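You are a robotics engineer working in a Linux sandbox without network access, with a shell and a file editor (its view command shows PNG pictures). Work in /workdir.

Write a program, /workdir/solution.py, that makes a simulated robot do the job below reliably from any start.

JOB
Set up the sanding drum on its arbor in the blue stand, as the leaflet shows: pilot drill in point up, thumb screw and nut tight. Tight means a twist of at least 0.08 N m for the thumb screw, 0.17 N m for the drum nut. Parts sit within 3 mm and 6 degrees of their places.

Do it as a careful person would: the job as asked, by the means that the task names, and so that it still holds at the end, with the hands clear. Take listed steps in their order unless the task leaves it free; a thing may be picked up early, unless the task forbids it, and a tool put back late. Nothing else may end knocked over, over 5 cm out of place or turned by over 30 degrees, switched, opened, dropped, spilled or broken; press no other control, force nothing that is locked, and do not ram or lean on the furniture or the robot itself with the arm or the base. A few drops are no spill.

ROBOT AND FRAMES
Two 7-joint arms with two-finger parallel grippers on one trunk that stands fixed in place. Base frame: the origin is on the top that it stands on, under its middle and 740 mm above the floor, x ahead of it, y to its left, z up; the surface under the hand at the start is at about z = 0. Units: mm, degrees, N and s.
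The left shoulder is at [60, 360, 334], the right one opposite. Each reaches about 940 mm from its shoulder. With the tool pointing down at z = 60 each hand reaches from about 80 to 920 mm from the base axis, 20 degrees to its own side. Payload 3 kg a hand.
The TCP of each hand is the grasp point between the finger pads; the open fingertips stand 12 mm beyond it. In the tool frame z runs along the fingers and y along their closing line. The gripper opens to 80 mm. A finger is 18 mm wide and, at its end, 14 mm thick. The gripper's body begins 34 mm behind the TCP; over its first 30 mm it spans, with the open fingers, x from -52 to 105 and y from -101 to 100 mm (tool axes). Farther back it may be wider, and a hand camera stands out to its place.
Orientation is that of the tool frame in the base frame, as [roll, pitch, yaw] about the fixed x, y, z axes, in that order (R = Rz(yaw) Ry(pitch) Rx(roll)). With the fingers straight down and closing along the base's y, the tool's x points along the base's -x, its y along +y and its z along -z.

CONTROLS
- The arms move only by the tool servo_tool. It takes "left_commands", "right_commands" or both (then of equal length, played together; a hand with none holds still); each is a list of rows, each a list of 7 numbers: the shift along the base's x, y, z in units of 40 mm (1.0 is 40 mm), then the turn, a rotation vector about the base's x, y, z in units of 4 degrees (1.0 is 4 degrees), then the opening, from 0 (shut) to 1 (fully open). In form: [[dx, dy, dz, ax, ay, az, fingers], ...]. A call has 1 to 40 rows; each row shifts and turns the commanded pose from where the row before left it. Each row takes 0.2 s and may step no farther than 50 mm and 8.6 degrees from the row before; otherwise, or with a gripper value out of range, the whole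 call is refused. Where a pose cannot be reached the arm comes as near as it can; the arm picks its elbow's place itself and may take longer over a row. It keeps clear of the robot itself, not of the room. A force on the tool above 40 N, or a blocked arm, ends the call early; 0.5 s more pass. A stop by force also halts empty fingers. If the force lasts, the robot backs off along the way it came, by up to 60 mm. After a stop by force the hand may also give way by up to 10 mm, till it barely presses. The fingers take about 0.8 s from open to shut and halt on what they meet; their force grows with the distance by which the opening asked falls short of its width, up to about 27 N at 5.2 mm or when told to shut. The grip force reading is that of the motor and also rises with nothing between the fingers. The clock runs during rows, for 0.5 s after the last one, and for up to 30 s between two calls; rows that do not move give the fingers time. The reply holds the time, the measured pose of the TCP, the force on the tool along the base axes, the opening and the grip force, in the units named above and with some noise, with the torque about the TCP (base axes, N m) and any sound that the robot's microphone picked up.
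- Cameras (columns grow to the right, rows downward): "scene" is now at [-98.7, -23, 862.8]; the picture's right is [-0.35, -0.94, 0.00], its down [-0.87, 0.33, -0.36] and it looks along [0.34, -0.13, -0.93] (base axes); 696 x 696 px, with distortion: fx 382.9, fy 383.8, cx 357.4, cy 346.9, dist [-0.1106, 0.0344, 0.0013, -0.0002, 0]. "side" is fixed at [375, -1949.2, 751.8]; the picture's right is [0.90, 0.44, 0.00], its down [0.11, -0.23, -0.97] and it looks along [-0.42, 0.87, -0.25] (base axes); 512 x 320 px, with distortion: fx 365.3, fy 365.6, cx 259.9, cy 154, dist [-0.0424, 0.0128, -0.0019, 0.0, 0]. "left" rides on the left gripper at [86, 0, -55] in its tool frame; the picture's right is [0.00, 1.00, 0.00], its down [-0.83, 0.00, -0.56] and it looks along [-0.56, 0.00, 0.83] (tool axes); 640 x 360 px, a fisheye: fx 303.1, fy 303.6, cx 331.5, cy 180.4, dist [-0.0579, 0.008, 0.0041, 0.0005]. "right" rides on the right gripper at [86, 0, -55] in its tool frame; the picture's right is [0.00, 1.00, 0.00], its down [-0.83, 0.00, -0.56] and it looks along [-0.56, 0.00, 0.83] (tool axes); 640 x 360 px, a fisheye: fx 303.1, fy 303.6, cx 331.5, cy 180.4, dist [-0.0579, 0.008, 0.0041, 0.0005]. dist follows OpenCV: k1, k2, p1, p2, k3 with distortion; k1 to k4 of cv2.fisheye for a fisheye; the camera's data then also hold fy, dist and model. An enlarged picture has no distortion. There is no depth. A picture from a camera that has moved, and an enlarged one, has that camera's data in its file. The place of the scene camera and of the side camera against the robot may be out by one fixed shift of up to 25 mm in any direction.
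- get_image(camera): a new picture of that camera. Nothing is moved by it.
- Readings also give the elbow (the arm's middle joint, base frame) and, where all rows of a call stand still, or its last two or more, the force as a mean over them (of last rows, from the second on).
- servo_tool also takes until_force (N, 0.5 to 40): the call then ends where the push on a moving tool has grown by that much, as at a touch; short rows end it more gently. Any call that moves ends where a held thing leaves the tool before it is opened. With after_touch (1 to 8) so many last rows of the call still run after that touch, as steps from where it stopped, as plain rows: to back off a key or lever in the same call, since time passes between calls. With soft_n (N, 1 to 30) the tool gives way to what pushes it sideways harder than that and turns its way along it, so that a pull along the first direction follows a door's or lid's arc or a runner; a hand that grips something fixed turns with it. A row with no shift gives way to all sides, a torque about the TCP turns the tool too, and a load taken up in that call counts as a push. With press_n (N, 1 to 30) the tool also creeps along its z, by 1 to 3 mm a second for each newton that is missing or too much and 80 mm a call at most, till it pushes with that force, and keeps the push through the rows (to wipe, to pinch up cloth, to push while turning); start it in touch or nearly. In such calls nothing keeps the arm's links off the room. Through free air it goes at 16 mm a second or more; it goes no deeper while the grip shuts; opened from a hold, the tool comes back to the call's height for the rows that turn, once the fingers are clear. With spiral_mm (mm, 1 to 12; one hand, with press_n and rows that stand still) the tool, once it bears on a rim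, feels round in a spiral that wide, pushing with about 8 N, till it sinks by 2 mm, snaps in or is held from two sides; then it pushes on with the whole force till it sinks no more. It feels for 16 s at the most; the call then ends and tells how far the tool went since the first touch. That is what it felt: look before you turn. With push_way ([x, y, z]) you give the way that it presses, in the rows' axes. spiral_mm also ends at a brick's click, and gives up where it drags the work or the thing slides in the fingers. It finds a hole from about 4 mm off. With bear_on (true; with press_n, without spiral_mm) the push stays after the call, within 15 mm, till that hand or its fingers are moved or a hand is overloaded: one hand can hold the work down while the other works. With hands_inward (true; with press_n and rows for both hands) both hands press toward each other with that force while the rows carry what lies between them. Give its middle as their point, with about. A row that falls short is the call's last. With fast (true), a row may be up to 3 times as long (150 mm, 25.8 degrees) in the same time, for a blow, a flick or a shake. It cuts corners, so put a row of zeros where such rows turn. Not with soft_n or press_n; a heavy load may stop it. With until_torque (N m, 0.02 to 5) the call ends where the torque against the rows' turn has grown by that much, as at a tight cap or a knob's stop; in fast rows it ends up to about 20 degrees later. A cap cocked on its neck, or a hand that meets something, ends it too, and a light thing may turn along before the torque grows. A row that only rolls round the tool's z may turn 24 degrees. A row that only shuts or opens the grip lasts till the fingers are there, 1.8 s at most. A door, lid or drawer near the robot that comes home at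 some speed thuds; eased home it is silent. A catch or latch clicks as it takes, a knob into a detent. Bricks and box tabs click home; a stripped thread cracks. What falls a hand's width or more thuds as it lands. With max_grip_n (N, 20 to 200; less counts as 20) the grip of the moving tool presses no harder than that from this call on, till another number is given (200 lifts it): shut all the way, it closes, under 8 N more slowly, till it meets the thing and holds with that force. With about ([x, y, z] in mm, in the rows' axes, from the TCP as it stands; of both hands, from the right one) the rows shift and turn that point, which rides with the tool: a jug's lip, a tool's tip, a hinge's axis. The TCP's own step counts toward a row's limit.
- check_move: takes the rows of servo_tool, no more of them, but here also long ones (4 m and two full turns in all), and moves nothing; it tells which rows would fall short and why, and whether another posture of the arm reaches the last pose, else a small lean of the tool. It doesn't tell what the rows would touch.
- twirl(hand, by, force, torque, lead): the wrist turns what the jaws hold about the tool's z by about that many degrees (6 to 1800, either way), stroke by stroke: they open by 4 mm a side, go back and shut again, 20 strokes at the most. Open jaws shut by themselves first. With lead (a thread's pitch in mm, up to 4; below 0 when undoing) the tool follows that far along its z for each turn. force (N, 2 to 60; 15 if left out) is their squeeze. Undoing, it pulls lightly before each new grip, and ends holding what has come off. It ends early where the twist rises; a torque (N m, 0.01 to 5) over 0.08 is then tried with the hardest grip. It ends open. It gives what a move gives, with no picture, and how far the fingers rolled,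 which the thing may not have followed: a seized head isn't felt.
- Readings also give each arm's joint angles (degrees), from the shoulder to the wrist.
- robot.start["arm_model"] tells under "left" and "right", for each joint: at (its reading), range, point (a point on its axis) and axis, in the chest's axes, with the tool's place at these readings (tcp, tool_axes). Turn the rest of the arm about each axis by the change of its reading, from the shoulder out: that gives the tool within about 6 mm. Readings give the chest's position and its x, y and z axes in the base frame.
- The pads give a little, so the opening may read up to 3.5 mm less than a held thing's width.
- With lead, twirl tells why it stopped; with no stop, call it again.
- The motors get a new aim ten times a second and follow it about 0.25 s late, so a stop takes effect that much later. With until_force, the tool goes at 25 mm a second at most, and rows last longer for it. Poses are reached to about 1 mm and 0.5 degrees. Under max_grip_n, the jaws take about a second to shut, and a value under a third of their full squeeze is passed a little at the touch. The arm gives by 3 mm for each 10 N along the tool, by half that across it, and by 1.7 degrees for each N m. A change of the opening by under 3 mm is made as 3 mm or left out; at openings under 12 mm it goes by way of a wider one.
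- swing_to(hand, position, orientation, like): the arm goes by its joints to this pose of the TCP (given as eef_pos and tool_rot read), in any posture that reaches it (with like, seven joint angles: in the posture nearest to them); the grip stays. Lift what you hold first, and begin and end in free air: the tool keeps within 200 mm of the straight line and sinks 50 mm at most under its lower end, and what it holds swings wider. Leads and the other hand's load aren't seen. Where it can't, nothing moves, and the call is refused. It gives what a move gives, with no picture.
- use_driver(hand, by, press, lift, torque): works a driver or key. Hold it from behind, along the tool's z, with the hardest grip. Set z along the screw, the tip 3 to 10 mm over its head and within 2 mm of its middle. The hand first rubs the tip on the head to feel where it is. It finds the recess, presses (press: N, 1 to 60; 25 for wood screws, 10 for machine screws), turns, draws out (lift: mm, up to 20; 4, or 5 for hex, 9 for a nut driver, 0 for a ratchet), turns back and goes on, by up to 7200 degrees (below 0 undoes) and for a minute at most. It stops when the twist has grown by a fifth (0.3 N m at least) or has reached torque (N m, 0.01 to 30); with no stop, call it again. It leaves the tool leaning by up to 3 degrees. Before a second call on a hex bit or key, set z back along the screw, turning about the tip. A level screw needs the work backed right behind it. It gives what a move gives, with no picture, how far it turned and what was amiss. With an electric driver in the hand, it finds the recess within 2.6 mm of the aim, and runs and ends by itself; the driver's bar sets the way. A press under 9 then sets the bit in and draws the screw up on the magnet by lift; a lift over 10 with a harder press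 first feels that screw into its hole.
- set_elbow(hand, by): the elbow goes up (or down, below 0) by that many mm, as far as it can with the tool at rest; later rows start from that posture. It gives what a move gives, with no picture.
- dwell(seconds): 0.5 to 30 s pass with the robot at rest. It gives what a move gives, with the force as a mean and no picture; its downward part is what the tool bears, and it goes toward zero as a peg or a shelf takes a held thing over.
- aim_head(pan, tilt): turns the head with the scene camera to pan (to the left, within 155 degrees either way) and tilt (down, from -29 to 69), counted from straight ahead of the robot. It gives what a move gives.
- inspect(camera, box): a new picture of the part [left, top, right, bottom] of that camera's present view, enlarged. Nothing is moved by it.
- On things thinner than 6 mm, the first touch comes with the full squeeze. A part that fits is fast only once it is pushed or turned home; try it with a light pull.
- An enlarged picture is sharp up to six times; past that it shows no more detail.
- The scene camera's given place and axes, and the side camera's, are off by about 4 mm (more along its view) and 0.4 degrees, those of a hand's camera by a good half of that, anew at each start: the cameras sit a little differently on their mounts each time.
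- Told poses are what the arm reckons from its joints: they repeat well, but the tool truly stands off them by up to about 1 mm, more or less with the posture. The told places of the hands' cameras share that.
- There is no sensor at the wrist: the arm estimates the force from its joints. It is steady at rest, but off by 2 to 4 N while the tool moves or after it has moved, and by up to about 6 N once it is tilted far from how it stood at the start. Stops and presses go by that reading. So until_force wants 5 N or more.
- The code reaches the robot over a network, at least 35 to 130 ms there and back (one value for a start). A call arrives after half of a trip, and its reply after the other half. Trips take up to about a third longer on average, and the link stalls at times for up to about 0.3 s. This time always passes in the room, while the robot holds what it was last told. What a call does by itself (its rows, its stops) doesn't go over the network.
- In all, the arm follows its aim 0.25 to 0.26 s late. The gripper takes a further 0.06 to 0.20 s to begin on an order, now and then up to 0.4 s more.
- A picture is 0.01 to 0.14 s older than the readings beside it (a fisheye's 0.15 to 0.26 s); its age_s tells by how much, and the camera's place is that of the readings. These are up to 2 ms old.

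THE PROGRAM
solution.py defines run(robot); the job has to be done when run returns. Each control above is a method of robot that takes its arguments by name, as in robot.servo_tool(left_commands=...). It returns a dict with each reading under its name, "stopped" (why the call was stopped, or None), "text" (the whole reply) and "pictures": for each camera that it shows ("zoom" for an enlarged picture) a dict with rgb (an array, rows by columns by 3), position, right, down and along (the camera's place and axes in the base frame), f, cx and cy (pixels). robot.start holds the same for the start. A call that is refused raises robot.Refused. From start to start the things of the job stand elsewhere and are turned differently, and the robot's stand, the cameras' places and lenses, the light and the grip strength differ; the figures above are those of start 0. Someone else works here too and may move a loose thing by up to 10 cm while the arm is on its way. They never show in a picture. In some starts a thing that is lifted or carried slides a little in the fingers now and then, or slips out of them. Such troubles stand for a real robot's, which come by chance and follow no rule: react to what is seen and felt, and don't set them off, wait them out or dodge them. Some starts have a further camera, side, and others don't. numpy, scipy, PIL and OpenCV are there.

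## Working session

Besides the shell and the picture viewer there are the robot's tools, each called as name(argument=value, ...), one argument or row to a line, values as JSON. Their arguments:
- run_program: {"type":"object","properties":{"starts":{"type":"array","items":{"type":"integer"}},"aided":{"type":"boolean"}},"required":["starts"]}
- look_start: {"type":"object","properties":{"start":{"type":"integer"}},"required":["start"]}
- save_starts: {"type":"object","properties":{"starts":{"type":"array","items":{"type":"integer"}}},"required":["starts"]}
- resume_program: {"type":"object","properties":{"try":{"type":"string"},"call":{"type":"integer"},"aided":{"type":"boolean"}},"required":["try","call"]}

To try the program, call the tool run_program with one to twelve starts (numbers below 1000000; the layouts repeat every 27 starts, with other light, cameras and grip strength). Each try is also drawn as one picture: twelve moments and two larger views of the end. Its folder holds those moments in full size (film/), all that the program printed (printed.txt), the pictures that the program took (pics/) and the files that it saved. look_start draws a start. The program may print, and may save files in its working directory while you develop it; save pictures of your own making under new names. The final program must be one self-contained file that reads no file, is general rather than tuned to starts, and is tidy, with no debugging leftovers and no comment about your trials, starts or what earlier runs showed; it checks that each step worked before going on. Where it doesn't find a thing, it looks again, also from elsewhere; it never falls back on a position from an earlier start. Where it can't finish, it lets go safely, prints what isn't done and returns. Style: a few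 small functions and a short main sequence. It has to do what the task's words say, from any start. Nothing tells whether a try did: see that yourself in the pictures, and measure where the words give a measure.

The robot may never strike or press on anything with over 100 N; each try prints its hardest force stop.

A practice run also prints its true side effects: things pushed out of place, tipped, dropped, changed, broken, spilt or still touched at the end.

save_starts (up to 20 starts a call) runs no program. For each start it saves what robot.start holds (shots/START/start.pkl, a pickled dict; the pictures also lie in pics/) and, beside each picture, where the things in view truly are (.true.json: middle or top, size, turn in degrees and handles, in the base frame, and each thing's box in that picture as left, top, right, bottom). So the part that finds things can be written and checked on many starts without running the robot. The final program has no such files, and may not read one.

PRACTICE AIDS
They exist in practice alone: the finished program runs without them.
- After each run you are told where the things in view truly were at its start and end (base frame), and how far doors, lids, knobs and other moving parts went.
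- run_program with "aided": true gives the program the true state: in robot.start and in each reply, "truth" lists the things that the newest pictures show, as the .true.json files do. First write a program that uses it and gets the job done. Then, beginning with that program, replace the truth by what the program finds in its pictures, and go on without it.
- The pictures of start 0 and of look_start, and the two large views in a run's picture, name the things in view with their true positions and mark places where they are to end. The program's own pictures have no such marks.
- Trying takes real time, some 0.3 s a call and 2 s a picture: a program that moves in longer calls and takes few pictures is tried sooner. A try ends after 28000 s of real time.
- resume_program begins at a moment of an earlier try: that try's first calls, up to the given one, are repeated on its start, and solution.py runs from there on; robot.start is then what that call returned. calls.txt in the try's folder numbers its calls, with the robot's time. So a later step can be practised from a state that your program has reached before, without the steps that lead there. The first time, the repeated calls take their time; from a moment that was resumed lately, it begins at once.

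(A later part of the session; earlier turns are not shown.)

```bash
cd /workdir && cat src/b_*.py
```

```text
# ---------------------------------------------------------------- shapes, and fitting them to pictures

class Shape:
    """A turned part: the corners (radius, height) of its outside and of its bore; radii named in flats are hexagons.

    stem is the radius of a lower end that shows only when the part has fallen over."""

    def __init__(self, name, outside, bore=(), flats=(), stem=0):
        self.name, self.outside, self.bore, self.flats = name, np.array(outside, float), np.reshape(bore, (-1, 2)), flats
        self.whole = Shape(name, [(stem, 0), (stem, outside[0][1]), *outside], bore) if stem else self
        self.radius, self.height = self.outside.max(0)
        self.size = max(self.radius, np.ptp(self.outside[:, 1]) / 2)

    def rim(self, radius, z):
        count = 6 * max(3, int(radius / 2))
        angle = (np.arange(count) + 0.5) * 2 * np.pi / count + np.pi / 6
        normal = np.round(angle * 3 / np.pi) * np.pi / 3 if radius in self.flats else angle
        reach = radius / np.cos(angle - normal)
        return np.c_[reach * np.cos(angle), reach * np.sin(angle), 0 * angle + z, -np.sin(normal), np.cos(normal), 0 * angle]

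    def contains(self, points):
        r, z = norm(points[..., :2]), points[..., 2]
        across = r * np.cos(wrap(np.arctan2(points[..., 1], points[..., 0]), np.pi / 3))
        inside = (z > self.outside[0, 1]) & (z < self.height)
        for corners, sign in ((self.outside, 1), (self.bore, -1)):
            if len(corners):
                wall = np.interp(z, corners[:, 1], corners[:, 0], left=-1)
                inside &= sign * (wall - (across if corners[-1, 0] in self.flats else r)) > 0.03
        return inside

    def outline(self, eye):
        """Points and directions of the edges that an eye sees, all in the shape's own frame."""
        edges = [self.rim(*corner) for corner in (*self.outside, *self.bore)]
        for (radius, bottom), (next_radius, top) in zip(self.outside, self.outside[1:]):
            if radius == next_radius and radius not in self.flats and norm(eye[:2]) > 2 * radius:
                for side in (-1, 1):
                    angle = np.arctan2(eye[1], eye[0]) + side * np.arccos(radius / norm(eye[:2]))
                    heights = np.arange(bottom + 1, top, 2 * norm(eye) / norm(eye[:2]))
                    edges += [[[radius * np.cos(angle), radius * np.sin(angle), z, 0, 0, 1]] for z in heights]
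        edges = np.concatenate(edges)
        rays = edges[:, None, :3] + unit(eye - edges[:, None, :3]) * np.geomspace(0.4, 90, 26)[:, None]
        seen = ~self.contains(rays).any(1)
        return edges[seen, :3], edges[seen, 3:]


STAND = Shape("stand", [(16.8, 14), (16.8, 84.6), (16.4, 85)], [(5.7, 50), (5.7, 83.8), (6.9, 85)], flats=(5.7, 6.9))
ARBOR = Shape("sanding arbor", [(13, 30), (13, 55), (16.5, 55), (16.5, 58.3), (8, 58.5), (8, 108.4), (6.5, 110)],
              [(3.3, 34), (3.3, 108.4), (4.8, 110)], stem=5.9)
SPINDLE = Shape("spindle", [(8, 100), (8, 108.4), (6.5, 110)], [(3.3, 100), (3.3, 108.4), (4.8, 110)])
SIDE_HOLE = Shape("side hole", [(5.2, 13), (5.2, 13.6)], [(3.2, 13.4)])
DRILL = Shape("pilot drill", [(2.9, 0), (2.9, 106.5)])
DRILL_END = Shape("pilot drill", [(2.9, 77), (2.9, 106.5)])
SCREW = Shape("thumb screw", [(8.85, 14.1), (8.85, 23.3), (8.3, 24)], stem=3)
WIDE_WASHER = Shape("wide washer", [(23.4, 0.6), (23.4, 2.4), (22.8, 3)], [(8.3, 0.6), (8.3, 2.4), (8.9, 3)])
RING = Shape("rubber ring", [(18.8, 1.5), (18.8, 10.5), (17.3, 12)], [(8.25, 1.5), (8.25, 10.5), (9.75, 12)])
SLEEVE = Shape("sanding sleeve", [(21.5, 0), (21.5, 36)], [(19.3, 0), (19.3, 36)])
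BRASS_WASHER = Shape("brass washer", [(17, 0.6), (17, 2.4), (16.4, 3)], [(8.3, 0.6), (8.3, 2.4), (8.9, 3)])
DRUM = Shape("drum, with room to spare", [(30, 30), (30, 104), (15, 104), (15, 116), (10, 116), (10, 150)])
FINGERTIPS = Shape("fingertips", [(12, 0), (12, 1)])
NUT = Shape("drum nut", [(11.9, 0), (11.9, 11)], [(8.15, 0), (8.15, 11)], flats=(11.9,))
IN_BLOCK, BLOCK_TOP, DRILL_IN_BLOCK = (DRILL, SCREW), 34, 4


@dataclass(eq=False)
class Thing:
    """A shape with the middle of its bottom at p and its axes R; match tells how well its outline was seen."""
    shape: Shape
    p: np.ndarray
    R: np.ndarray = field(default_factory=lambda: np.eye(3))
    match: float = 0.0

    def at(self, height):
        return self.p + height * self.R[:, 2]

    def spun(self, angle):
        return Thing(self.shape, self.p, self.R @ turn(Z, angle), self.match)

    def moved(self, p, R=np.eye(3)):
        """The same thing as seen from outside the frame (p, R) that it is given in."""
        return Thing(self.shape, p + R @ self.p, R @ self.R, self.match)

    def within(self, p, R):
        """The same thing as seen in the frame (p, R)."""
        return self.moved(-p @ R, R.T)

    def skin(self):
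        """Points all over its side."""
        radii, heights = self.body.outside.T
        levels = np.linspace(heights[0], heights[-1], int(np.ptp(heights) / 6) + 2)
        rims = [self.shape.rim(np.interp(z, heights, radii), z)[:, :3] for z in (*levels, heights[radii.argmax()] + 0.01)]
        return self.p + np.concatenate(rims) @ self.R.T

    @property
    def tilt(self):
        return angle_between(self.R[:, 2], Z)

    @property
    def middle(self):
        return self.at(self.shape.height - np.ptp(self.shape.outside[:, 1]) / 2)

    @property
    def fallen(self):
        return self.tilt > 50 and self.p[2] < 70

    @property
    def up(self):
        """The way in which it is lifted from its place."""
        return Z if self.fallen else self.R[:, 2]

    @property
    def body(self):
        return self.shape.whole if self.fallen else self.shape

    @property
    def lowest(self):
        return self.p[2] + (self.shape.whole.outside @ [-norm(self.R[:2, 2]), self.R[2, 2]]).min()


def lying(shape, place, yaw, tilt, match=0.0):
    """The shape at rest with that tilt, its middle over the place and its top toward yaw."""
    thing = Thing(shape, np.zeros(3), turn(Z, yaw) @ turn(Y, tilt), match)
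    return thing.moved(place - at_height(thing.middle, thing.lowest))


def edge_field(rgb, power):
    """Each pixel's edge direction as a doubled angle; power 1 makes all clear edges count alike."""
    lab = cv2.GaussianBlur(cv2.cvtColor(rgb.astype(np.float32) / 255, cv2.COLOR_RGB2Lab), (0, 0), 1.1) * np.float32([1, 1.5, 1.5])
    gx, gy = cv2.Sobel(lab, -1, 1, 0) / 8, cv2.Sobel(lab, -1, 0, 1) / 8
    energy = (gx * gx + gy * gy).sum(-1)
    floor = np.float32(max(6 * np.median(energy), 0.15))
    return np.dstack([(gx * gx - gy * gy).sum(-1), 2 * (gx * gy).sum(-1)]) / ((energy + floor) ** np.float32(power))[..., None]


def agreement(thing, view, blur, power):
    """A function that rates shifts and turns of a thing by how well its outline then lies on the view's edges."""
    top = thing.at(thing.shape.height)
    edges = view.edges(blur * view.f / max((top - view.origin) @ view.axes[:, 2], 30), power)
    points, along = thing.body.outline((view.origin - thing.p) @ thing.R)
    points, along = (points - thing.shape.height * Z) @ thing.R.T, along @ thing.R.T
    seen = view.shows(top + points)
    pairs = np.concatenate([points[seen], points[seen] + 0.1 * along[seen]])

    def rate(changes):
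        if not seen.any():
            return np.zeros(len(changes))
        turns = Rotation.from_rotvec(changes[:, 3:], degrees=True).as_matrix()
        uv, ahead = np.split(view.pixels(top + changes[:, None, :3] + pairs @ turns.transpose(0, 2, 1)), 2, 1)
        du, dv = np.moveaxis(ahead - uv, -1, 0)
        cos, sin = np.moveaxis(cv2.remap(edges, uv.astype(np.float32), None, cv2.INTER_LINEAR), -1, 0)
        return ((cos * (dv * dv - du * du) - 2 * sin * du * dv) / (du * du + dv * dv + 1e-12)).sum(1)
    return rate, seen.sum()


def fit(thing, views, spread, axes=np.eye(3)):
    """The pose nearby at which the outline agrees best with the views; spread is the doubt along and about the axes."""
    random, height = np.random.default_rng(0), thing.shape.height
    scale = np.kron(np.eye(2), axes) * spread
    mean, cov, seen = np.zeros(6), np.eye(6), thing
    for stage, blur in enumerate((1.2, 0.5, 0.2)):
        rates, origin = [agreement(seen, view, blur, 0.75 if stage else 1)[0] for view in views], mean
        for count in (200 if stage else 600, 200, 200, 200):
            tries = np.clip(random.multivariate_normal(mean, cov, count), -4, 4)
            rating = sum((rate((tries - origin) @ scale.T) for rate in rates), np.zeros(count))
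            best = tries[np.argsort(0.007 * rating.max() * norm(tries * np.sign(spread)) ** 2 - rating)[:20]]
            mean, cov = best.mean(0), 1.3 * np.cov(best.T) + 0.08 * cov
        shift, angles = np.split(scale @ mean, 2)
        R = turn(angles, 1) @ thing.R
        seen = Thing(thing.shape, thing.at(height) + shift - height * R[:, 2], R)
        cov = 3 * cov + 0.002 * np.eye(6)
    seen.match = match(seen, views)
    return seen


def best_shift(thing, views, shifts, blur):
    """The thing at whichever of the shifts its outline fits best."""
    rated = [agreement(thing, view, blur, 1) for view in views]
    rating = sum(rate(np.pad(shifts, [(0, 0), (0, 3)])) for rate, _ in rated) / max(sum(count for _, count in rated), 20)
    return Thing(thing.shape, thing.p + shifts[rating.argmax()], thing.R, rating.max())


def refit_fallen(thing, views):
    """Fits a thing that has fallen over; a long one may be higher at either end, and a short one lie any way."""
    shape, place, yaw = thing.shape, at_height(thing.middle, BLOCK_TOP * (thing.lowest > 22)), bearing(thing.R[:, 2])
    if shape.size > 30:
        poses = product((yaw,), (72, 78, 84, 90, 96, 102, 108))
    else:
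        poses = [(0, 180), *product(range(0, 360, 15), (65, 90, 110))][shape is not SCREW:]
    shifts = np.mgrid[-6:7:1.5, -6:7:1.5, 0:9:2].reshape(3, -1).T
    tries = [best_shift(one, views, shifts, 0.8) for one in (thing, *[lying(shape, place, *pose) for pose in poses])]
    tilt = min(150 / shape.height, 5)
    tries = [fit(one, views, [1, 1, 2, tilt, tilt, 0], one.R) for one in sorted(tries, key=lambda one: -one.match)[:4]]
    return max(tries, key=lambda one: one.match)


def refit(thing, views):
    """Fits a thing that is known to a few millimetres; washers may lie aslant, and the nut any way round."""
    tilt, spin, tries = 1 if thing.shape.height > 15 else 6, 0, [thing]
    if thing.fallen:
        return refit_fallen(thing, views)
    if thing.shape is NUT:
        spin, tries = 8, [thing.spun(angle) for angle in (0, 20, 40)]
    elif thing.shape.height < 15 and match(thing, views, 0.6) < 0.7:
        tries += [Thing(thing.shape, at_height(thing.p, 8), turn(axis, 20)) for axis in (X, Y, -X, -Y)]
    best = max((fit(one, views, [2, 2, 3 * (thing.shape not in IN_BLOCK), tilt, tilt, spin]) for one in tries), key=lambda one: one.match)
    if spin:
        best.match = min(best.match, 5 * (best.match - match(best.spun(30), views)))
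    return best


def match(thing, views, blur=0.2):
    rated = [agreement(thing, view, blur, 1) for view in views]
    return sum(rate(np.zeros((1, 6)))[0] for rate, _ in rated) / max(sum(count for _, count in rated), 20)


def camera_mount(views, stands):
    """The camera's error on its mount and the stand's place that explain where each view shows the stand."""
    rows = [np.diag([0.3, 0.3, 0.3, 3, 3, 3, 0, 0, 0])]
    values = [np.zeros(9)]
    for view, stand in zip(views, stands):
        top = stand.at(STAND.height)
        sight = unit(top - view.origin)
        weight = (np.eye(3) - 0.99 * np.outer(sight, sight)) / 0.15
        swing = np.radians(np.cross(view.tool.T, top - view.origin).T)
        rows.append(weight @ np.c_[-view.tool, -swing, np.diag([1, 1, 0])])
        values.append(weight @ (top - STAND.height * Z))
    solution = np.linalg.lstsq(np.concatenate(rows), np.concatenate(values), rcond=None)[0]
    return solution[:6], solution[6:]
```

```bash
cd /workdir && cat src/c_*.py src/d_*.py
```

```text
# ---------------------------------------------------------------- finding things on the bench

BENCH = np.stack(np.meshgrid(np.arange(-60.0, 800), np.arange(-800.0, 400), indexing="ij"), -1)

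# For each shape: the circles (radius, height) that show from above, a circle on its face, and that face's least and
# greatest brightness, redness and yellowness against the bench.
STEEL, DARK = ([-0.6, -0.2, -0.25], [1, -0.02, -0.02]), ([-1.2, -0.2, -0.28], [-0.05, -0.02, -0.04])
BRASS = [-0.5, -0.15, 0.1], [1, 0.25, 0.9]
LOOKS = {STAND: ([(16.8, 85), (6, 85)], (12, 85), ([-0.6, -0.6, -0.6], [0.5, -0.17, -0.2])),
         ARBOR: ([(16.5, 58), (7.8, 109), (3.8, 109)], (13, 58), DARK),
         DRILL: ([], (2, 106), BRASS),
         SCREW: ([(8.8, 24)], (7.5, 24), BRASS),
         WIDE_WASHER: ([(23.2, 3), (8.6, 3)], (16, 3), STEEL),
         RING: ([(18.8, 10), (18.8, 3), (8.3, 10)], (14, 12), DARK),
         SLEEVE: ([(21.5, 36), (19.3, 36)], (20.4, 36), ([-1, 0.05, -0.15], [0.2, 0.7, 0.12])),
         BRASS_WASHER: ([(16.8, 3), (8.6, 3)], (12.7, 3), BRASS),
         NUT: ([(12.4, 10), (8.2, 10)], (10, 11), STEEL)}

# For each shape: the heights at which it may stand, and the tilts and heights at which it may lie after a fall.
FLOORS = {STAND: (0,), ARBOR: (0, 8), SCREW: (22,), WIDE_WASHER: (0, 6, 12), RING: (0, 8), SLEEVE: (0, 8), BRASS_WASHER: (0, 6, 12),
          NUT: (0, 8)}
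RESTS = {ARBOR: [(82, 0)], DRILL: [(90, 1), (72, 0)], SCREW: [*product((80, 180), (0, BLOCK_TOP))], RING: [(90, 0)], SLEEVE: [(90, 0)],
         NUT: [(90, 0)]}


def colours(rgb):
    """Log brightness, redness and yellowness."""
    r, g, b = np.moveaxis(np.log(rgb.astype(np.float32) + 4), -1, 0)
    return np.stack([(r + g + b) / 3, r - g, g - b], -1)


def sample(picture, pixels):
    return cv2.remap(picture, pixels.astype(np.float32), None, cv2.INTER_LINEAR, borderMode=cv2.BORDER_REPLICATE)


def colour_miss(colour, low, high):
    return norm((colour - np.clip(colour, low, high)) * [0.3, 1, 1])


def face(thing):
    """Points where a thing shows its colour from above."""
    shape, (radius, top) = thing.shape, LOOKS[thing.shape][1]
    circles = [(0.6 * radius, z) for z in np.linspace(shape.outside[0, 1] + 2, top - 2, 12)] if 50 < thing.tilt < 130 else [(radius, top)]
    return thing.p + np.concatenate([shape.rim(*circle)[:, :3] for circle in circles]) @ thing.R.T


def stencil_mean(layer, points, weights=1):
    """For each cell of the bench: the layer's weighted mean over the points, counted from that cell."""
    reach = int(abs(points[:, :2]).max()) + 4
    stencil = np.zeros((2 * reach + 1,) * 2, np.float32)
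    np.add.at(stencil, tuple(reach + points[:, :2].round().astype(int).T), weights / len(points))
    return cv2.filter2D(layer, -1, cv2.GaussianBlur(stencil, (0, 0), 0.8))


def peaks(score, least):
    cells = np.argwhere((score == maximum_filter(score, 17)) & (score > least))
    return map(tuple, cells[np.argsort(-score[tuple(cells.T)])[:25]])


def point_on_top(drill, views):
    """A lying drill with its ends the right way round: the flutes make the half toward the point uneven."""
    points, halves = drill.p + np.mgrid[-1:2:2, -1:2:2, 8:100].reshape(3, 4, -1).transpose(1, 2, 0) @ drill.R.T, np.zeros(2)
    for view in views:
        brightness = sample(colours(view.rgb)[..., 0], view.pixels(points))
        steps = abs(brightness[:, 4:] - brightness[:, :-4])
        halves += steps[:, :32].mean(), steps[:, -32:].mean()
    log('halves', halves)
    return drill if halves[1] > halves[0] else Thing(DRILL, drill.at(DRILL.height), drill.R @ turn(X, 180), drill.match)


def rod_contrast(places, heights, view):
    """How much an upright rod of the drill's thickness at each place stands out from what is on both sides of it."""
    across = unit(np.cross(np.pad(places - view.origin[:2], [(0, 0), (0, 1)]), Z))[:, None]
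    axes = np.pad(places, [(0, 0), (0, 1)])[:, None] + np.outer(heights, Z)
    picture = colours(cv2.blur(view.rgb, (3, 3))) * np.float32([0.3, 1, 1])
    left, *middle, right = (sample(picture, view.pixels(axes + offset * across)) for offset in (-4.5, -1.3, 1.3, 4.5))
    agreed = ((middle[0] - left) * (middle[1] - right)).sum(-1)
    return np.sqrt(np.maximum(agreed, 0)).clip(0, 0.3).mean(1)


def drill_near(point, views):
    """The upright rod that shows best within a hand's width of the point."""
    places = point[:2] + np.mgrid[-70:71:1.0, -70:71:1.0].reshape(2, -1).T
    contrast = np.prod([rod_contrast(places, range(40, 105, 4), view) for view in views], 0)
    log('rod', np.sqrt(contrast.max()), np.sqrt(contrast[norm(places - places[contrast.argmax()]) > 10].max()))
    drill = refit(Thing(DRILL, at_height(places[contrast.argmax()], DRILL_IN_BLOCK)), views)
    return Thing(DRILL, drill.p, drill.R, 2.4 * np.sqrt(contrast.max()))


def laid_flat(views, z):
    """For each view: the part of the bench's grid that it covers at height z, its picture there, and where it holds."""
    plane = np.dstack([BENCH, np.full(BENCH.shape[:2], z)])
    for view in views:
        cells = 20 * np.argwhere(view.shows(plane[::20, ::20]))
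        if len(cells):
            part = tuple(slice(max(low - 20, 0), high + 20) for low, high in zip(cells.min(0), cells.max(0)))
            yield part, sample(view.rgb, view.pixels(plane[part])), view.shows(plane[part])


def mosaic(views, z, measure, depth):
    total = np.zeros((*BENCH.shape[:2], depth + 1), np.float32)
    for part, rgb, seen in laid_flat(views, z):
        total[part] += np.dstack([measure(rgb), seen]) * seen[..., None]
    return total[..., :-1] / np.maximum(total[..., -1:], 1)


def opened(mask, size):
    return maximum_filter(minimum_filter(mask, size), size)


def columns(cells, height):
    """Points that fill upright columns from their tops down."""
    tops = np.c_[cells, height + np.zeros(len(cells))]
    return np.concatenate([tops[tops[:, 2] >= drop] - drop * Z for drop in range(0, 500, 25)])


class Survey:
    """Pictures of the bench from above, and the search for things in them."""

    def __init__(self, views):
        self.views, self.layers = views, {}
        self.wood = np.median(mosaic(views, 0, colours, 3)[180:460, 400:900], (0, 1))

    def edges(self, z):
        if z not in self.layers:
            self.layers[z] = cv2.split(mosaic(self.views, z, lambda rgb: edge_field(rgb, 1), 2))
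        return self.layers[z]

    def circles(self, radius, z):
        """How well a level circle at this height fits round each cell."""
        v, u = np.mgrid[-30:31, -30:31]
        band, angle = np.exp(-0.5 * ((np.hypot(u, v) - radius) / 0.8) ** 2), 2 * np.arctan2(v, u)
        return sum(cv2.filter2D(layer, -1, band * wave(angle) / band.sum()) for layer, wave in zip(self.edges(z), (np.cos, np.sin)))

    def outlines(self, thing, z):
        """How well the outline of a thing at the origin, as seen from straight above, fits round each cell."""
        points, along = thing.body.outline((900 * Z - thing.p) @ thing.R)
        points, along = thing.p + points @ thing.R.T, along @ thing.R.T
        angle = 2 * np.arctan2(along[:, 0], along[:, 1])
        return -sum(stencil_mean(layer, points, wave(angle)) for layer, wave in zip(self.edges(z), (np.cos, np.sin)))

    def off_colour(self, thing):
        """How far the thing's face is from its shape's colour, in the view where it is nearest."""
        points, misses = face(thing), [9]
        for view in self.views:
            if view.shows(points).mean() > 0.7:
                u, v = view.pixels(points[view.shows(points)]).round().astype(int).T
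                misses.append(np.percentile(colour_miss(colours(view.rgb[v, u]) - self.wood, *LOOKS[thing.shape][2]), 60))
        return min(misses)

    def showing(self, thing):
        return [view for view in self.views if view.shows(thing.at(thing.shape.height), 15)]

    def rated(self, guesses):
        """The first few guesses that have about the right colour, each fitted and rated."""
        found = [refit(thing, self.showing(thing)) for thing in [thing for thing in guesses if self.off_colour(thing) < 0.2][:6]]
        for thing in found:
            thing.match -= 2 * self.off_colour(thing)
        return found

    def search(self, shape):
        """The places where the shape seems to stand."""
        scores = np.array([np.mean([self.circles(r, floor + z) for r, z in LOOKS[shape][0]], 0) for floor in FLOORS[shape]])
        floors = np.array(FLOORS[shape])[scores.argmax(0)]
        return self.rated(Thing(shape, at_height(BENCH[cell], floors[cell])) for cell in peaks(scores.max(0), 0.15))

    def fallen(self, shape, first):
        """The places where the shape seems to lie on its side, the best first; what the first survey showed too hardly counts."""
        found = []
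        for tilt, floor in RESTS.get(shape, ()):
            z = round(lying(shape, floor * Z, 0, tilt).middle[2])
            now, then = (mosaic(survey.views, z, colours, 3) - survey.wood for survey in (self, first))
            new = colour_miss(now, minimum_filter(then, (11, 11, 1)), maximum_filter(then, (11, 11, 1))) > 0.025
            new &= then[..., 0] > -first.wood[0]
            coloured = np.float32((colour_miss(now, *LOOKS[shape][2]) < 0.04) * (0.1 + 0.9 * new))
            best, yaws = np.zeros((2, *coloured.shape))
            for yaw in np.arange(0, 360, 160 / shape.size):
                thing = lying(shape, floor * Z, yaw, tilt)
                score = self.outlines(thing, z) * stencil_mean(coloured, face(thing))
                yaws[score > best], best = yaw, np.maximum(best, score)
            found += [lying(shape, at_height(BENCH[cell], floor), yaws[cell], tilt, best[cell]) for cell in peaks(best, 0.1)]
        return sorted(found, key=lambda thing: -thing.match)

    def obstacles(self, front):
        """Points on whatever lies on the wood, and in the leaflets and the wall that rise somewhere beyond x = front."""
        wood, x = np.zeros(BENCH.shape[:2], bool), BENCH[..., 0]
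        for part, rgb, seen in laid_flat(self.views, 0):
            wood[part] |= seen & (norm((colours(cv2.blur(rgb, (3, 3))) - self.wood)[..., 1:]) < 0.075)
        low = opened(~wood, 5)
        wood = opened(~low, 21)
        height = np.minimum(2 * np.maximum.accumulate(opened(~wood & (x > front), (35, 75))).cumsum(0), 270)
        height[x > x[opened(wood, 61)].max()] = 475
        tall = (height > 0) & (BENCH % 15 == 0).all(-1)
        return columns(BENCH[low & (BENCH % 4 == 0).all(-1)], 12), columns(BENCH[tall], height[tall])
# ---------------------------------------------------------------- the bench, and getting about over it

PARTS = [ARBOR, DRILL, SCREW, WIDE_WASHER, RING, RING, RING, SLEEVE, BRASS_WASHER, NUT]
ROBOT = np.concatenate([Thing(Shape("right arm", [(88, 0), (88, 400)]), SHOULDER - 12 * X).skin()[::5],
                        Thing(Shape("left arm", [(88, 0), (88, 200), (140, 250), (140, 650)]), SHOULDER * [0.8, -1, 1]).skin()[::5],
                        Thing(Shape("post", [(55, 0), (55, 500)]), np.zeros(3)).skin()[::5]])


def hand_boxes(opening):
    """The least and greatest x, |y| and z of a finger's tip and root, the gripper's body, the camera and the wrist."""
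    y = opening / 2
    return np.array([[[-9, y, -10], [9, y + 14, 12]], [[-11, y, -35], [11, y + 25, -10]], [[-22, 0, -155], [22, 101, -35]],
                     [[-52, 0, -110], [112, 18, -42]], [[-50, 0, -270], [50, 50, -103]]])


def gaps(points, p, R, boxes):
    """How far each of the hand's boxes is from the nearest of the points."""
    local = (points[norm(points - (p - 110 * R[:, 2])) < 210] - p) @ R
    local[:, 1] = abs(local[:, 1])
    low, high = boxes.transpose(1, 0, 2)[:, :, None]
    return norm(np.maximum(np.maximum(low - local, local - high), 0)).min(1, initial=99)


def arm_gap(points, p, R, wrist, forearm):
    """How far the wrist and the forearm are from the bench, and from the nearest of the points that are not on their own arm."""
    side = unit(np.cross(p - wrist, R[:, 2]))
    balls = wrist + np.array([65 * side, -65 * side, 0 * side, -90 * forearm, -180 * forearm])
    near = points[(points[:, :2].max(1) > 150) & (norm(points - wrist) < 270)]
    return min(norm(near[:, None] - balls).min(initial=999), balls[:, 2].min()) - 58


def headroom(p, R, boxes):
    """How far those of the hand's boxes are above the bench."""
    return p[2] + ((boxes[..., ::2] * R[2, ::2]).min(1).sum(1) - boxes[:, 1, 1] * abs(R[2, 1])).min()


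def risk(poses, points, opening, passing=False):
    """Nought for poses that are easy to reach and well clear of the points, infinite for impossible ones.

    At work the fingers may come close to things; in passing they have to keep well away, and have nothing between them."""
    boxes, worst = hand_boxes(opening), 0
    boxes[:2, 0, 1] *= not passing
    for p, R in poses:
        wrist, forearm, joints = posture(p, R)
        if strain(joints) == np.inf or passing and headroom(p, R, boxes) < 40:
            return np.inf
        room = min(*gaps(points, p, R, boxes) + np.array([8, 8, 0, 0, 0]) * (not passing), headroom(p, R, boxes[2:]) + 5,
                   arm_gap(points, p, R, wrist, forearm))
        if room < 8.5:
            return np.inf
        worst = max(worst, strain(joints) + max(25 - room, 0) / 3)
    return worst


def safer_way(start, end, points, opening, step=40):
    """The corners of the safer of the way round the upper corner and the straight one, and its risk."""
    corner = (at_height(start[0], end[0][2]), start[1]) if end[0][2] > start[0][2] else (at_height(end[0], start[0][2]), end[1])
    ways = [start, corner, end], [start, end]
    risks = [risk(through(way, step), points, opening) for way in ways]
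    best = int(risks[1] + 0.5 < risks[0])
    return ways[best], risks[best]


def levelled(thing, height, tilt):
    """The thing set flat on the bench, if it was seen within that height and tilt of being so."""
    if thing.fallen and abs(thing.lowest) < height and abs(thing.tilt - 90) < tilt:
        return lying(thing.shape, at_height(thing.middle, 0), bearing(thing.R[:, 2]), 90, thing.match)
    if abs(thing.p[2]) < height and thing.tilt < tilt:
        return Thing(thing.shape, at_height(thing.p, 0), turn(Z, bearing(thing.R[:, 0])), thing.match)
    return thing


class Bench:
    """Knows where the stand, the parts and the obstacles are, and takes the hand safely among them.

    A part is loose, then placed (let go at its goal, but not checked yet), and then mounted."""

    def __init__(self, hand):
        self.hand, self.loose, self.placed, self.mounted, self.decoys, self.tried = hand, [], None, [], [], []
        self.stand, self.low, self.block, self.fixed = None, np.zeros((0, 3)), np.zeros((0, 3)), ROBOT
        self.lanes, self.first_survey, self.homes, self.hole_seen = cycle([(360, -625), (320, -675), (390, -585)]), None, {}, False

    def imagine(self, without):
        """The bench as it would be without some things."""
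        other = copy(self)
        other.loose, other.mounted = ([thing for thing in things if thing not in without] for things in (self.loose, self.mounted))
        other.stand, other.placed = (None if thing in without else thing for thing in (self.stand, self.placed))
        return other

    def assembly(self):
        return [thing for thing in (self.stand, *self.mounted, self.placed) if thing]

    def obstacles(self, without=()):
        things = self.assembly() + self.loose
        return np.concatenate([self.fixed, self.block] + [thing.skin() for thing in things if thing not in without])

    def go(self, p, R):
        """Takes the hand to a pose: directly where that is wide open, else high over everything."""
        hand, points = self.hand, self.obstacles()
        way, width = [(hand.p, hand.R), (p, R)], max(hand.width, hand.opening)
        if headroom(p, R, hand_boxes(width)[2:]) < 5:
            raise Failed("the hand would touch the bench")
        if hand.held or abs(hand.joints[2]) > 100 or risk(through(way, 13), points, width, passing=True) > 3.7:
            self.follow(through(safer_way(way[0], self.overhead(*way[0]), points, hand.width, 13)[0]), rest=0)
            self.cross(*self.overhead(p, R))
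            way = safer_way((hand.p, hand.R), (p, R), points, hand.width, 13)[0]
        self.follow(through(way))
        log('short', hand.p - p, rotvec(R @ hand.R.T), posture(p, R)[2]) if not hand.is_at(p, R, 4) else 0
        if not hand.is_at(p, R, 15):
            raise Failed("the arm does not reach its aim")

    def cross(self, p, R):
        """Swings the arm into an easy posture at a pose overhead; where it finds no way, it goes by stages."""
        hand = self.hand
        for stages in ([], [], [0.5], [0, 0.33, 0.67, 1]):
            rolls = [posture(*pose)[2][6] for pose in ((hand.p, hand.R), (p, R))]
            spots = [self.overhead(hand.p + share * (p - hand.p), down(0))[0] + 50 * Z for share in stages]
            poses = [(spot, down(bearing(spot - SHOULDER) - np.interp(share, (0, 1), rolls))) for spot, share in zip(spots, stages)]
            try:
                for pose in (*poses, (p, R)):
                    if stopped := hand.note(swing(hand.robot, "right", *pose, posture(*pose)[2])):
                        raise Failed(stopped)
                return
            except hand.robot.Refused:
                log('REFUSED', stages, hand.p, p, posture(p, R)[2])
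                with suppress(hand.robot.Refused):
                    hand.note(hand.robot.set_elbow(hand="right", by=200))
        raise Failed("the arm finds no way to its aim")

    def overhead(self, p, R):
        """A pose high over the bench, near the given one, that is easy to reach."""
        outward = np.array([max(p[0], 220), p[1], 0]) - SHOULDER
        height = 295 + (max(self.hand.held.p[2] - 15, 0) if self.hand.held else 0)
        spots = [at_height(SHOULDER + unit(outward) * (np.clip(norm(outward), 300, 440) + more), height) for more in range(0, 121, 40)]
        return min(spots, key=lambda spot: max(strain(posture(spot, R)[2]), 0.5)), R

    def follow(self, poses, **options):
        if stopped := self.hand.play(poses, **options):
            raise Failed(stopped)

    def view(self, point, radius, others=(), apart=42, slope=58, side=None):
        """A picture of the point from about that slope, and from that side or one well apart from those of the other views."""
        hand, choices, points = self.hand, [], self.obstacles()
        around = points[norm((points - point)[:, :2]) > max(25, radius - 15)] - point
        around = around[norm(around) < 150]
        for yaw, lean, offset in product(range(0, 360, 20), range(-15, 50, 15), ((0, 0, 95), (0, 0, 150), (0, 0, 220), (-70, 0, 55))):
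            R, distance = down(yaw, lean), norm(offset - hand.eye)
            p = point - R @ offset
            sight = unit(p + R @ hand.eye - point)
            nearest = min([apart] + [angle_between(sight, view.origin - point) for view in others])
            hidden = ((around @ sight > 10) & (norm(np.cross(around, sight)) < 12)).any()
            wish = (apart - nearest) / 4 + abs(90 - angle_between(sight, Z) - slope) / 6 + max(distance / 40, radius / 4 - distance / 12)
            wish += 0 if side is None else angle_between(sight * [1, 1, 0], side) / 4
            choices.append((wish + 10 * hidden + norm(rotvec(R @ hand.R.T)) / 90, p, R))
        best, width = (np.inf,), max(hand.width, hand.opening)
        for cost, p, R in sorted(choices, key=lambda choice: choice[0]):
            cost += 3 * risk([(p, R)], points, width, passing=True) if cost < best[0] else 0
            cost += safer_way((p, R), self.overhead(p, R), points, width)[1] if cost < best[0] else 0
            best = min(best, (cost, p, R), key=lambda choice: choice[0])
        if best[0] == np.inf:
            raise Failed("there is no room to look")
        self.go(*best[1:])
        return hand.look(point, radius)

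    def views(self, point, radius, slope=58):
        first = self.view(point, radius, slope=slope)
        return [first, self.view(point, radius, [first], slope=slope)]

    def survey(self):
        """Looks the whole bench over, and notes the obstacles and the parts that are not mounted yet."""
        hand, views, (x, first) = self.hand, [], next(self.lanes)
        for y in range(first, first + 801, 160):
            self.go(np.array([x, y, 375.0]), down(90, 10))
            middle = hand.lens["cx"], hand.lens["cy"]
            views += [hand.enlarge(middle, box) for box in ([-0.73, -0.55, 0.035, 0.215], [-0.035, -0.55, 0.73, 0.215])]
        if not self.stand:
            self.find_stand(Survey(views))
            for view in views:
                view.correct(hand.mount)
        survey = Survey(views)
        self.low, tall = survey.obstacles(self.stand.p[0] + 110)
        self.fixed = np.concatenate([ROBOT, tall])
        self.find_parts(survey)
        self.first_survey = self.first_survey or survey

    def find_stand(self, survey):
        """Finds the stand, and learns from six views of it how the camera sits on its mount."""
        for stand in sorted(survey.search(STAND), key=lambda thing: -thing.match)[:2]:
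            top, views = at_height(stand.p, STAND.height), []
            lean = np.interp(norm(at_height(top, 0) - SHOULDER), (190, 250), (35, 20))
            for roll, distance in ((-100, 70), (-100, 150), (0, 150), (0, 70), (100, 70), (100, 150)):
                R = down(bearing(top - SHOULDER), lean) @ turn(Z, roll)
                self.go(top - distance * R[:, 2], R)
                views.append(self.hand.look(top, 26))
            stand = max((fit(Thing(STAND, at_height(top, 0), turn(Z, yaw)), views[:1], [3, 3, 3, 0, 0, 8]) for yaw in (-110, -90, -70)),
                        key=lambda thing: thing.match)
            stands = [fit(Thing(STAND, at_height(top, 0), stand.R), [view], [3, 3, 3, 0, 0, 2]) for view in views]
            log('stands', [round(one.match, 2) for one in stands], bearing(stand.R[:, 0]))
            if np.median([one.match for one in stands]) > 0.3:
                self.hand.mount, place = camera_mount(views, stands)
                self.stand = Thing(STAND, place, turn(Z, np.median([wrap(bearing(one.R[:, 0]) + 90, 60) for one in stands]) - 90))
                log('stand', self.stand, self.hand.mount)
                return
        raise Failed("the stand was not found")

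    def find_parts(self, survey):
        found = [refit(thing, survey.showing(thing)) for thing in self.loose if thing.shape is not DRILL]
        self.loose = []
        self.adopt([thing for shape in FLOORS if self.lacks(shape) for thing in survey.search(shape)] + found)
        for screw in self.all(SCREW) * self.lacks(DRILL):
            self.find_drill(screw)
        for shape in filter(self.lacks, RESTS if self.first_survey else ()):
            guesses = list(filter(self.is_likely, survey.fallen(shape, self.first_survey)))
            self.adopt(survey.rated(thing for thing in guesses if thing.match > 0.6 * guesses[0].match))

    def is_likely(self, thing):
        """Whether a part could be there: near its place in the block, or round the stand; a fallen one on the bench or the block."""
        to_fixed, to_block = (norm((points - thing.middle)[:, :2]).min(initial=99) for points in (self.fixed, self.block))
        if thing.fallen:
            fits = to_fixed > 12 and (thing.lowest < 22 or to_block < 5)
        else:
            fits = thing.p[2] > -6 and norm(thing.p - self.homes.get(thing.shape, thing.p)) < 110
        return fits and (abs(thing.middle - self.stand.p) < 430).all()

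    def adopt(self, found):
        """Takes the best of the things found for the parts that are lacking."""
        for thing in sorted(filter(self.is_likely, found), key=lambda thing: -thing.match):
            rivals = [other for other in self.loose if other.shape is not BRASS_WASHER or thing.shape is not RING] + [self.stand]
            rivals = rivals * (not thing.fallen) + [one for one in self.decoys if (one.shape, one.fallen) == (thing.shape, thing.fallen)]
            vacant = all(norm((thing.middle - other.middle)[:2]) > 12 for other in rivals)
            if vacant and thing.match > (0.3 if thing.fallen else 0.45) and self.lacks(thing.shape):
                self.loose.append(levelled(thing, 3.5, 7))
                for height in range(0, int(thing.shape.height) if thing.fallen else 1, 4):
                    self.low = self.low[norm((self.low - thing.at(height))[:, :2]) > thing.shape.radius + 5]
                log('found', thing)

    def find_drill(self, screw):
        """The drill stands in the same block as the thumb screw, and hardly shows from above."""
        around, wary = np.mgrid[-75:76:10, -75:76:10].reshape(2, -1).T, self.imagine(without=())
        wary.block = columns(screw.p[:2] + around[norm(around) < 75], 112)
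        self.adopt([drill_near(screw.p, wary.views(at_height(screw.p, 65), 90, slope=50))])
        for drill in self.all(DRILL):
            along = turn(Z, bearing(drill.p - screw.p))[:2, :2]
            self.block = columns(drill.p[:2] + np.mgrid[-70:71:5, -20:21:5].reshape(2, -1).T @ along.T, BLOCK_TOP)
            self.homes = self.homes or {DRILL: drill.p, SCREW: screw.p}

    def lacks(self, shape):
        return len(self.all(shape)) < PARTS[len(self.mounted):].count(shape)

    def all(self, shape):
        return [thing for thing in self.loose if thing.shape is shape]
```

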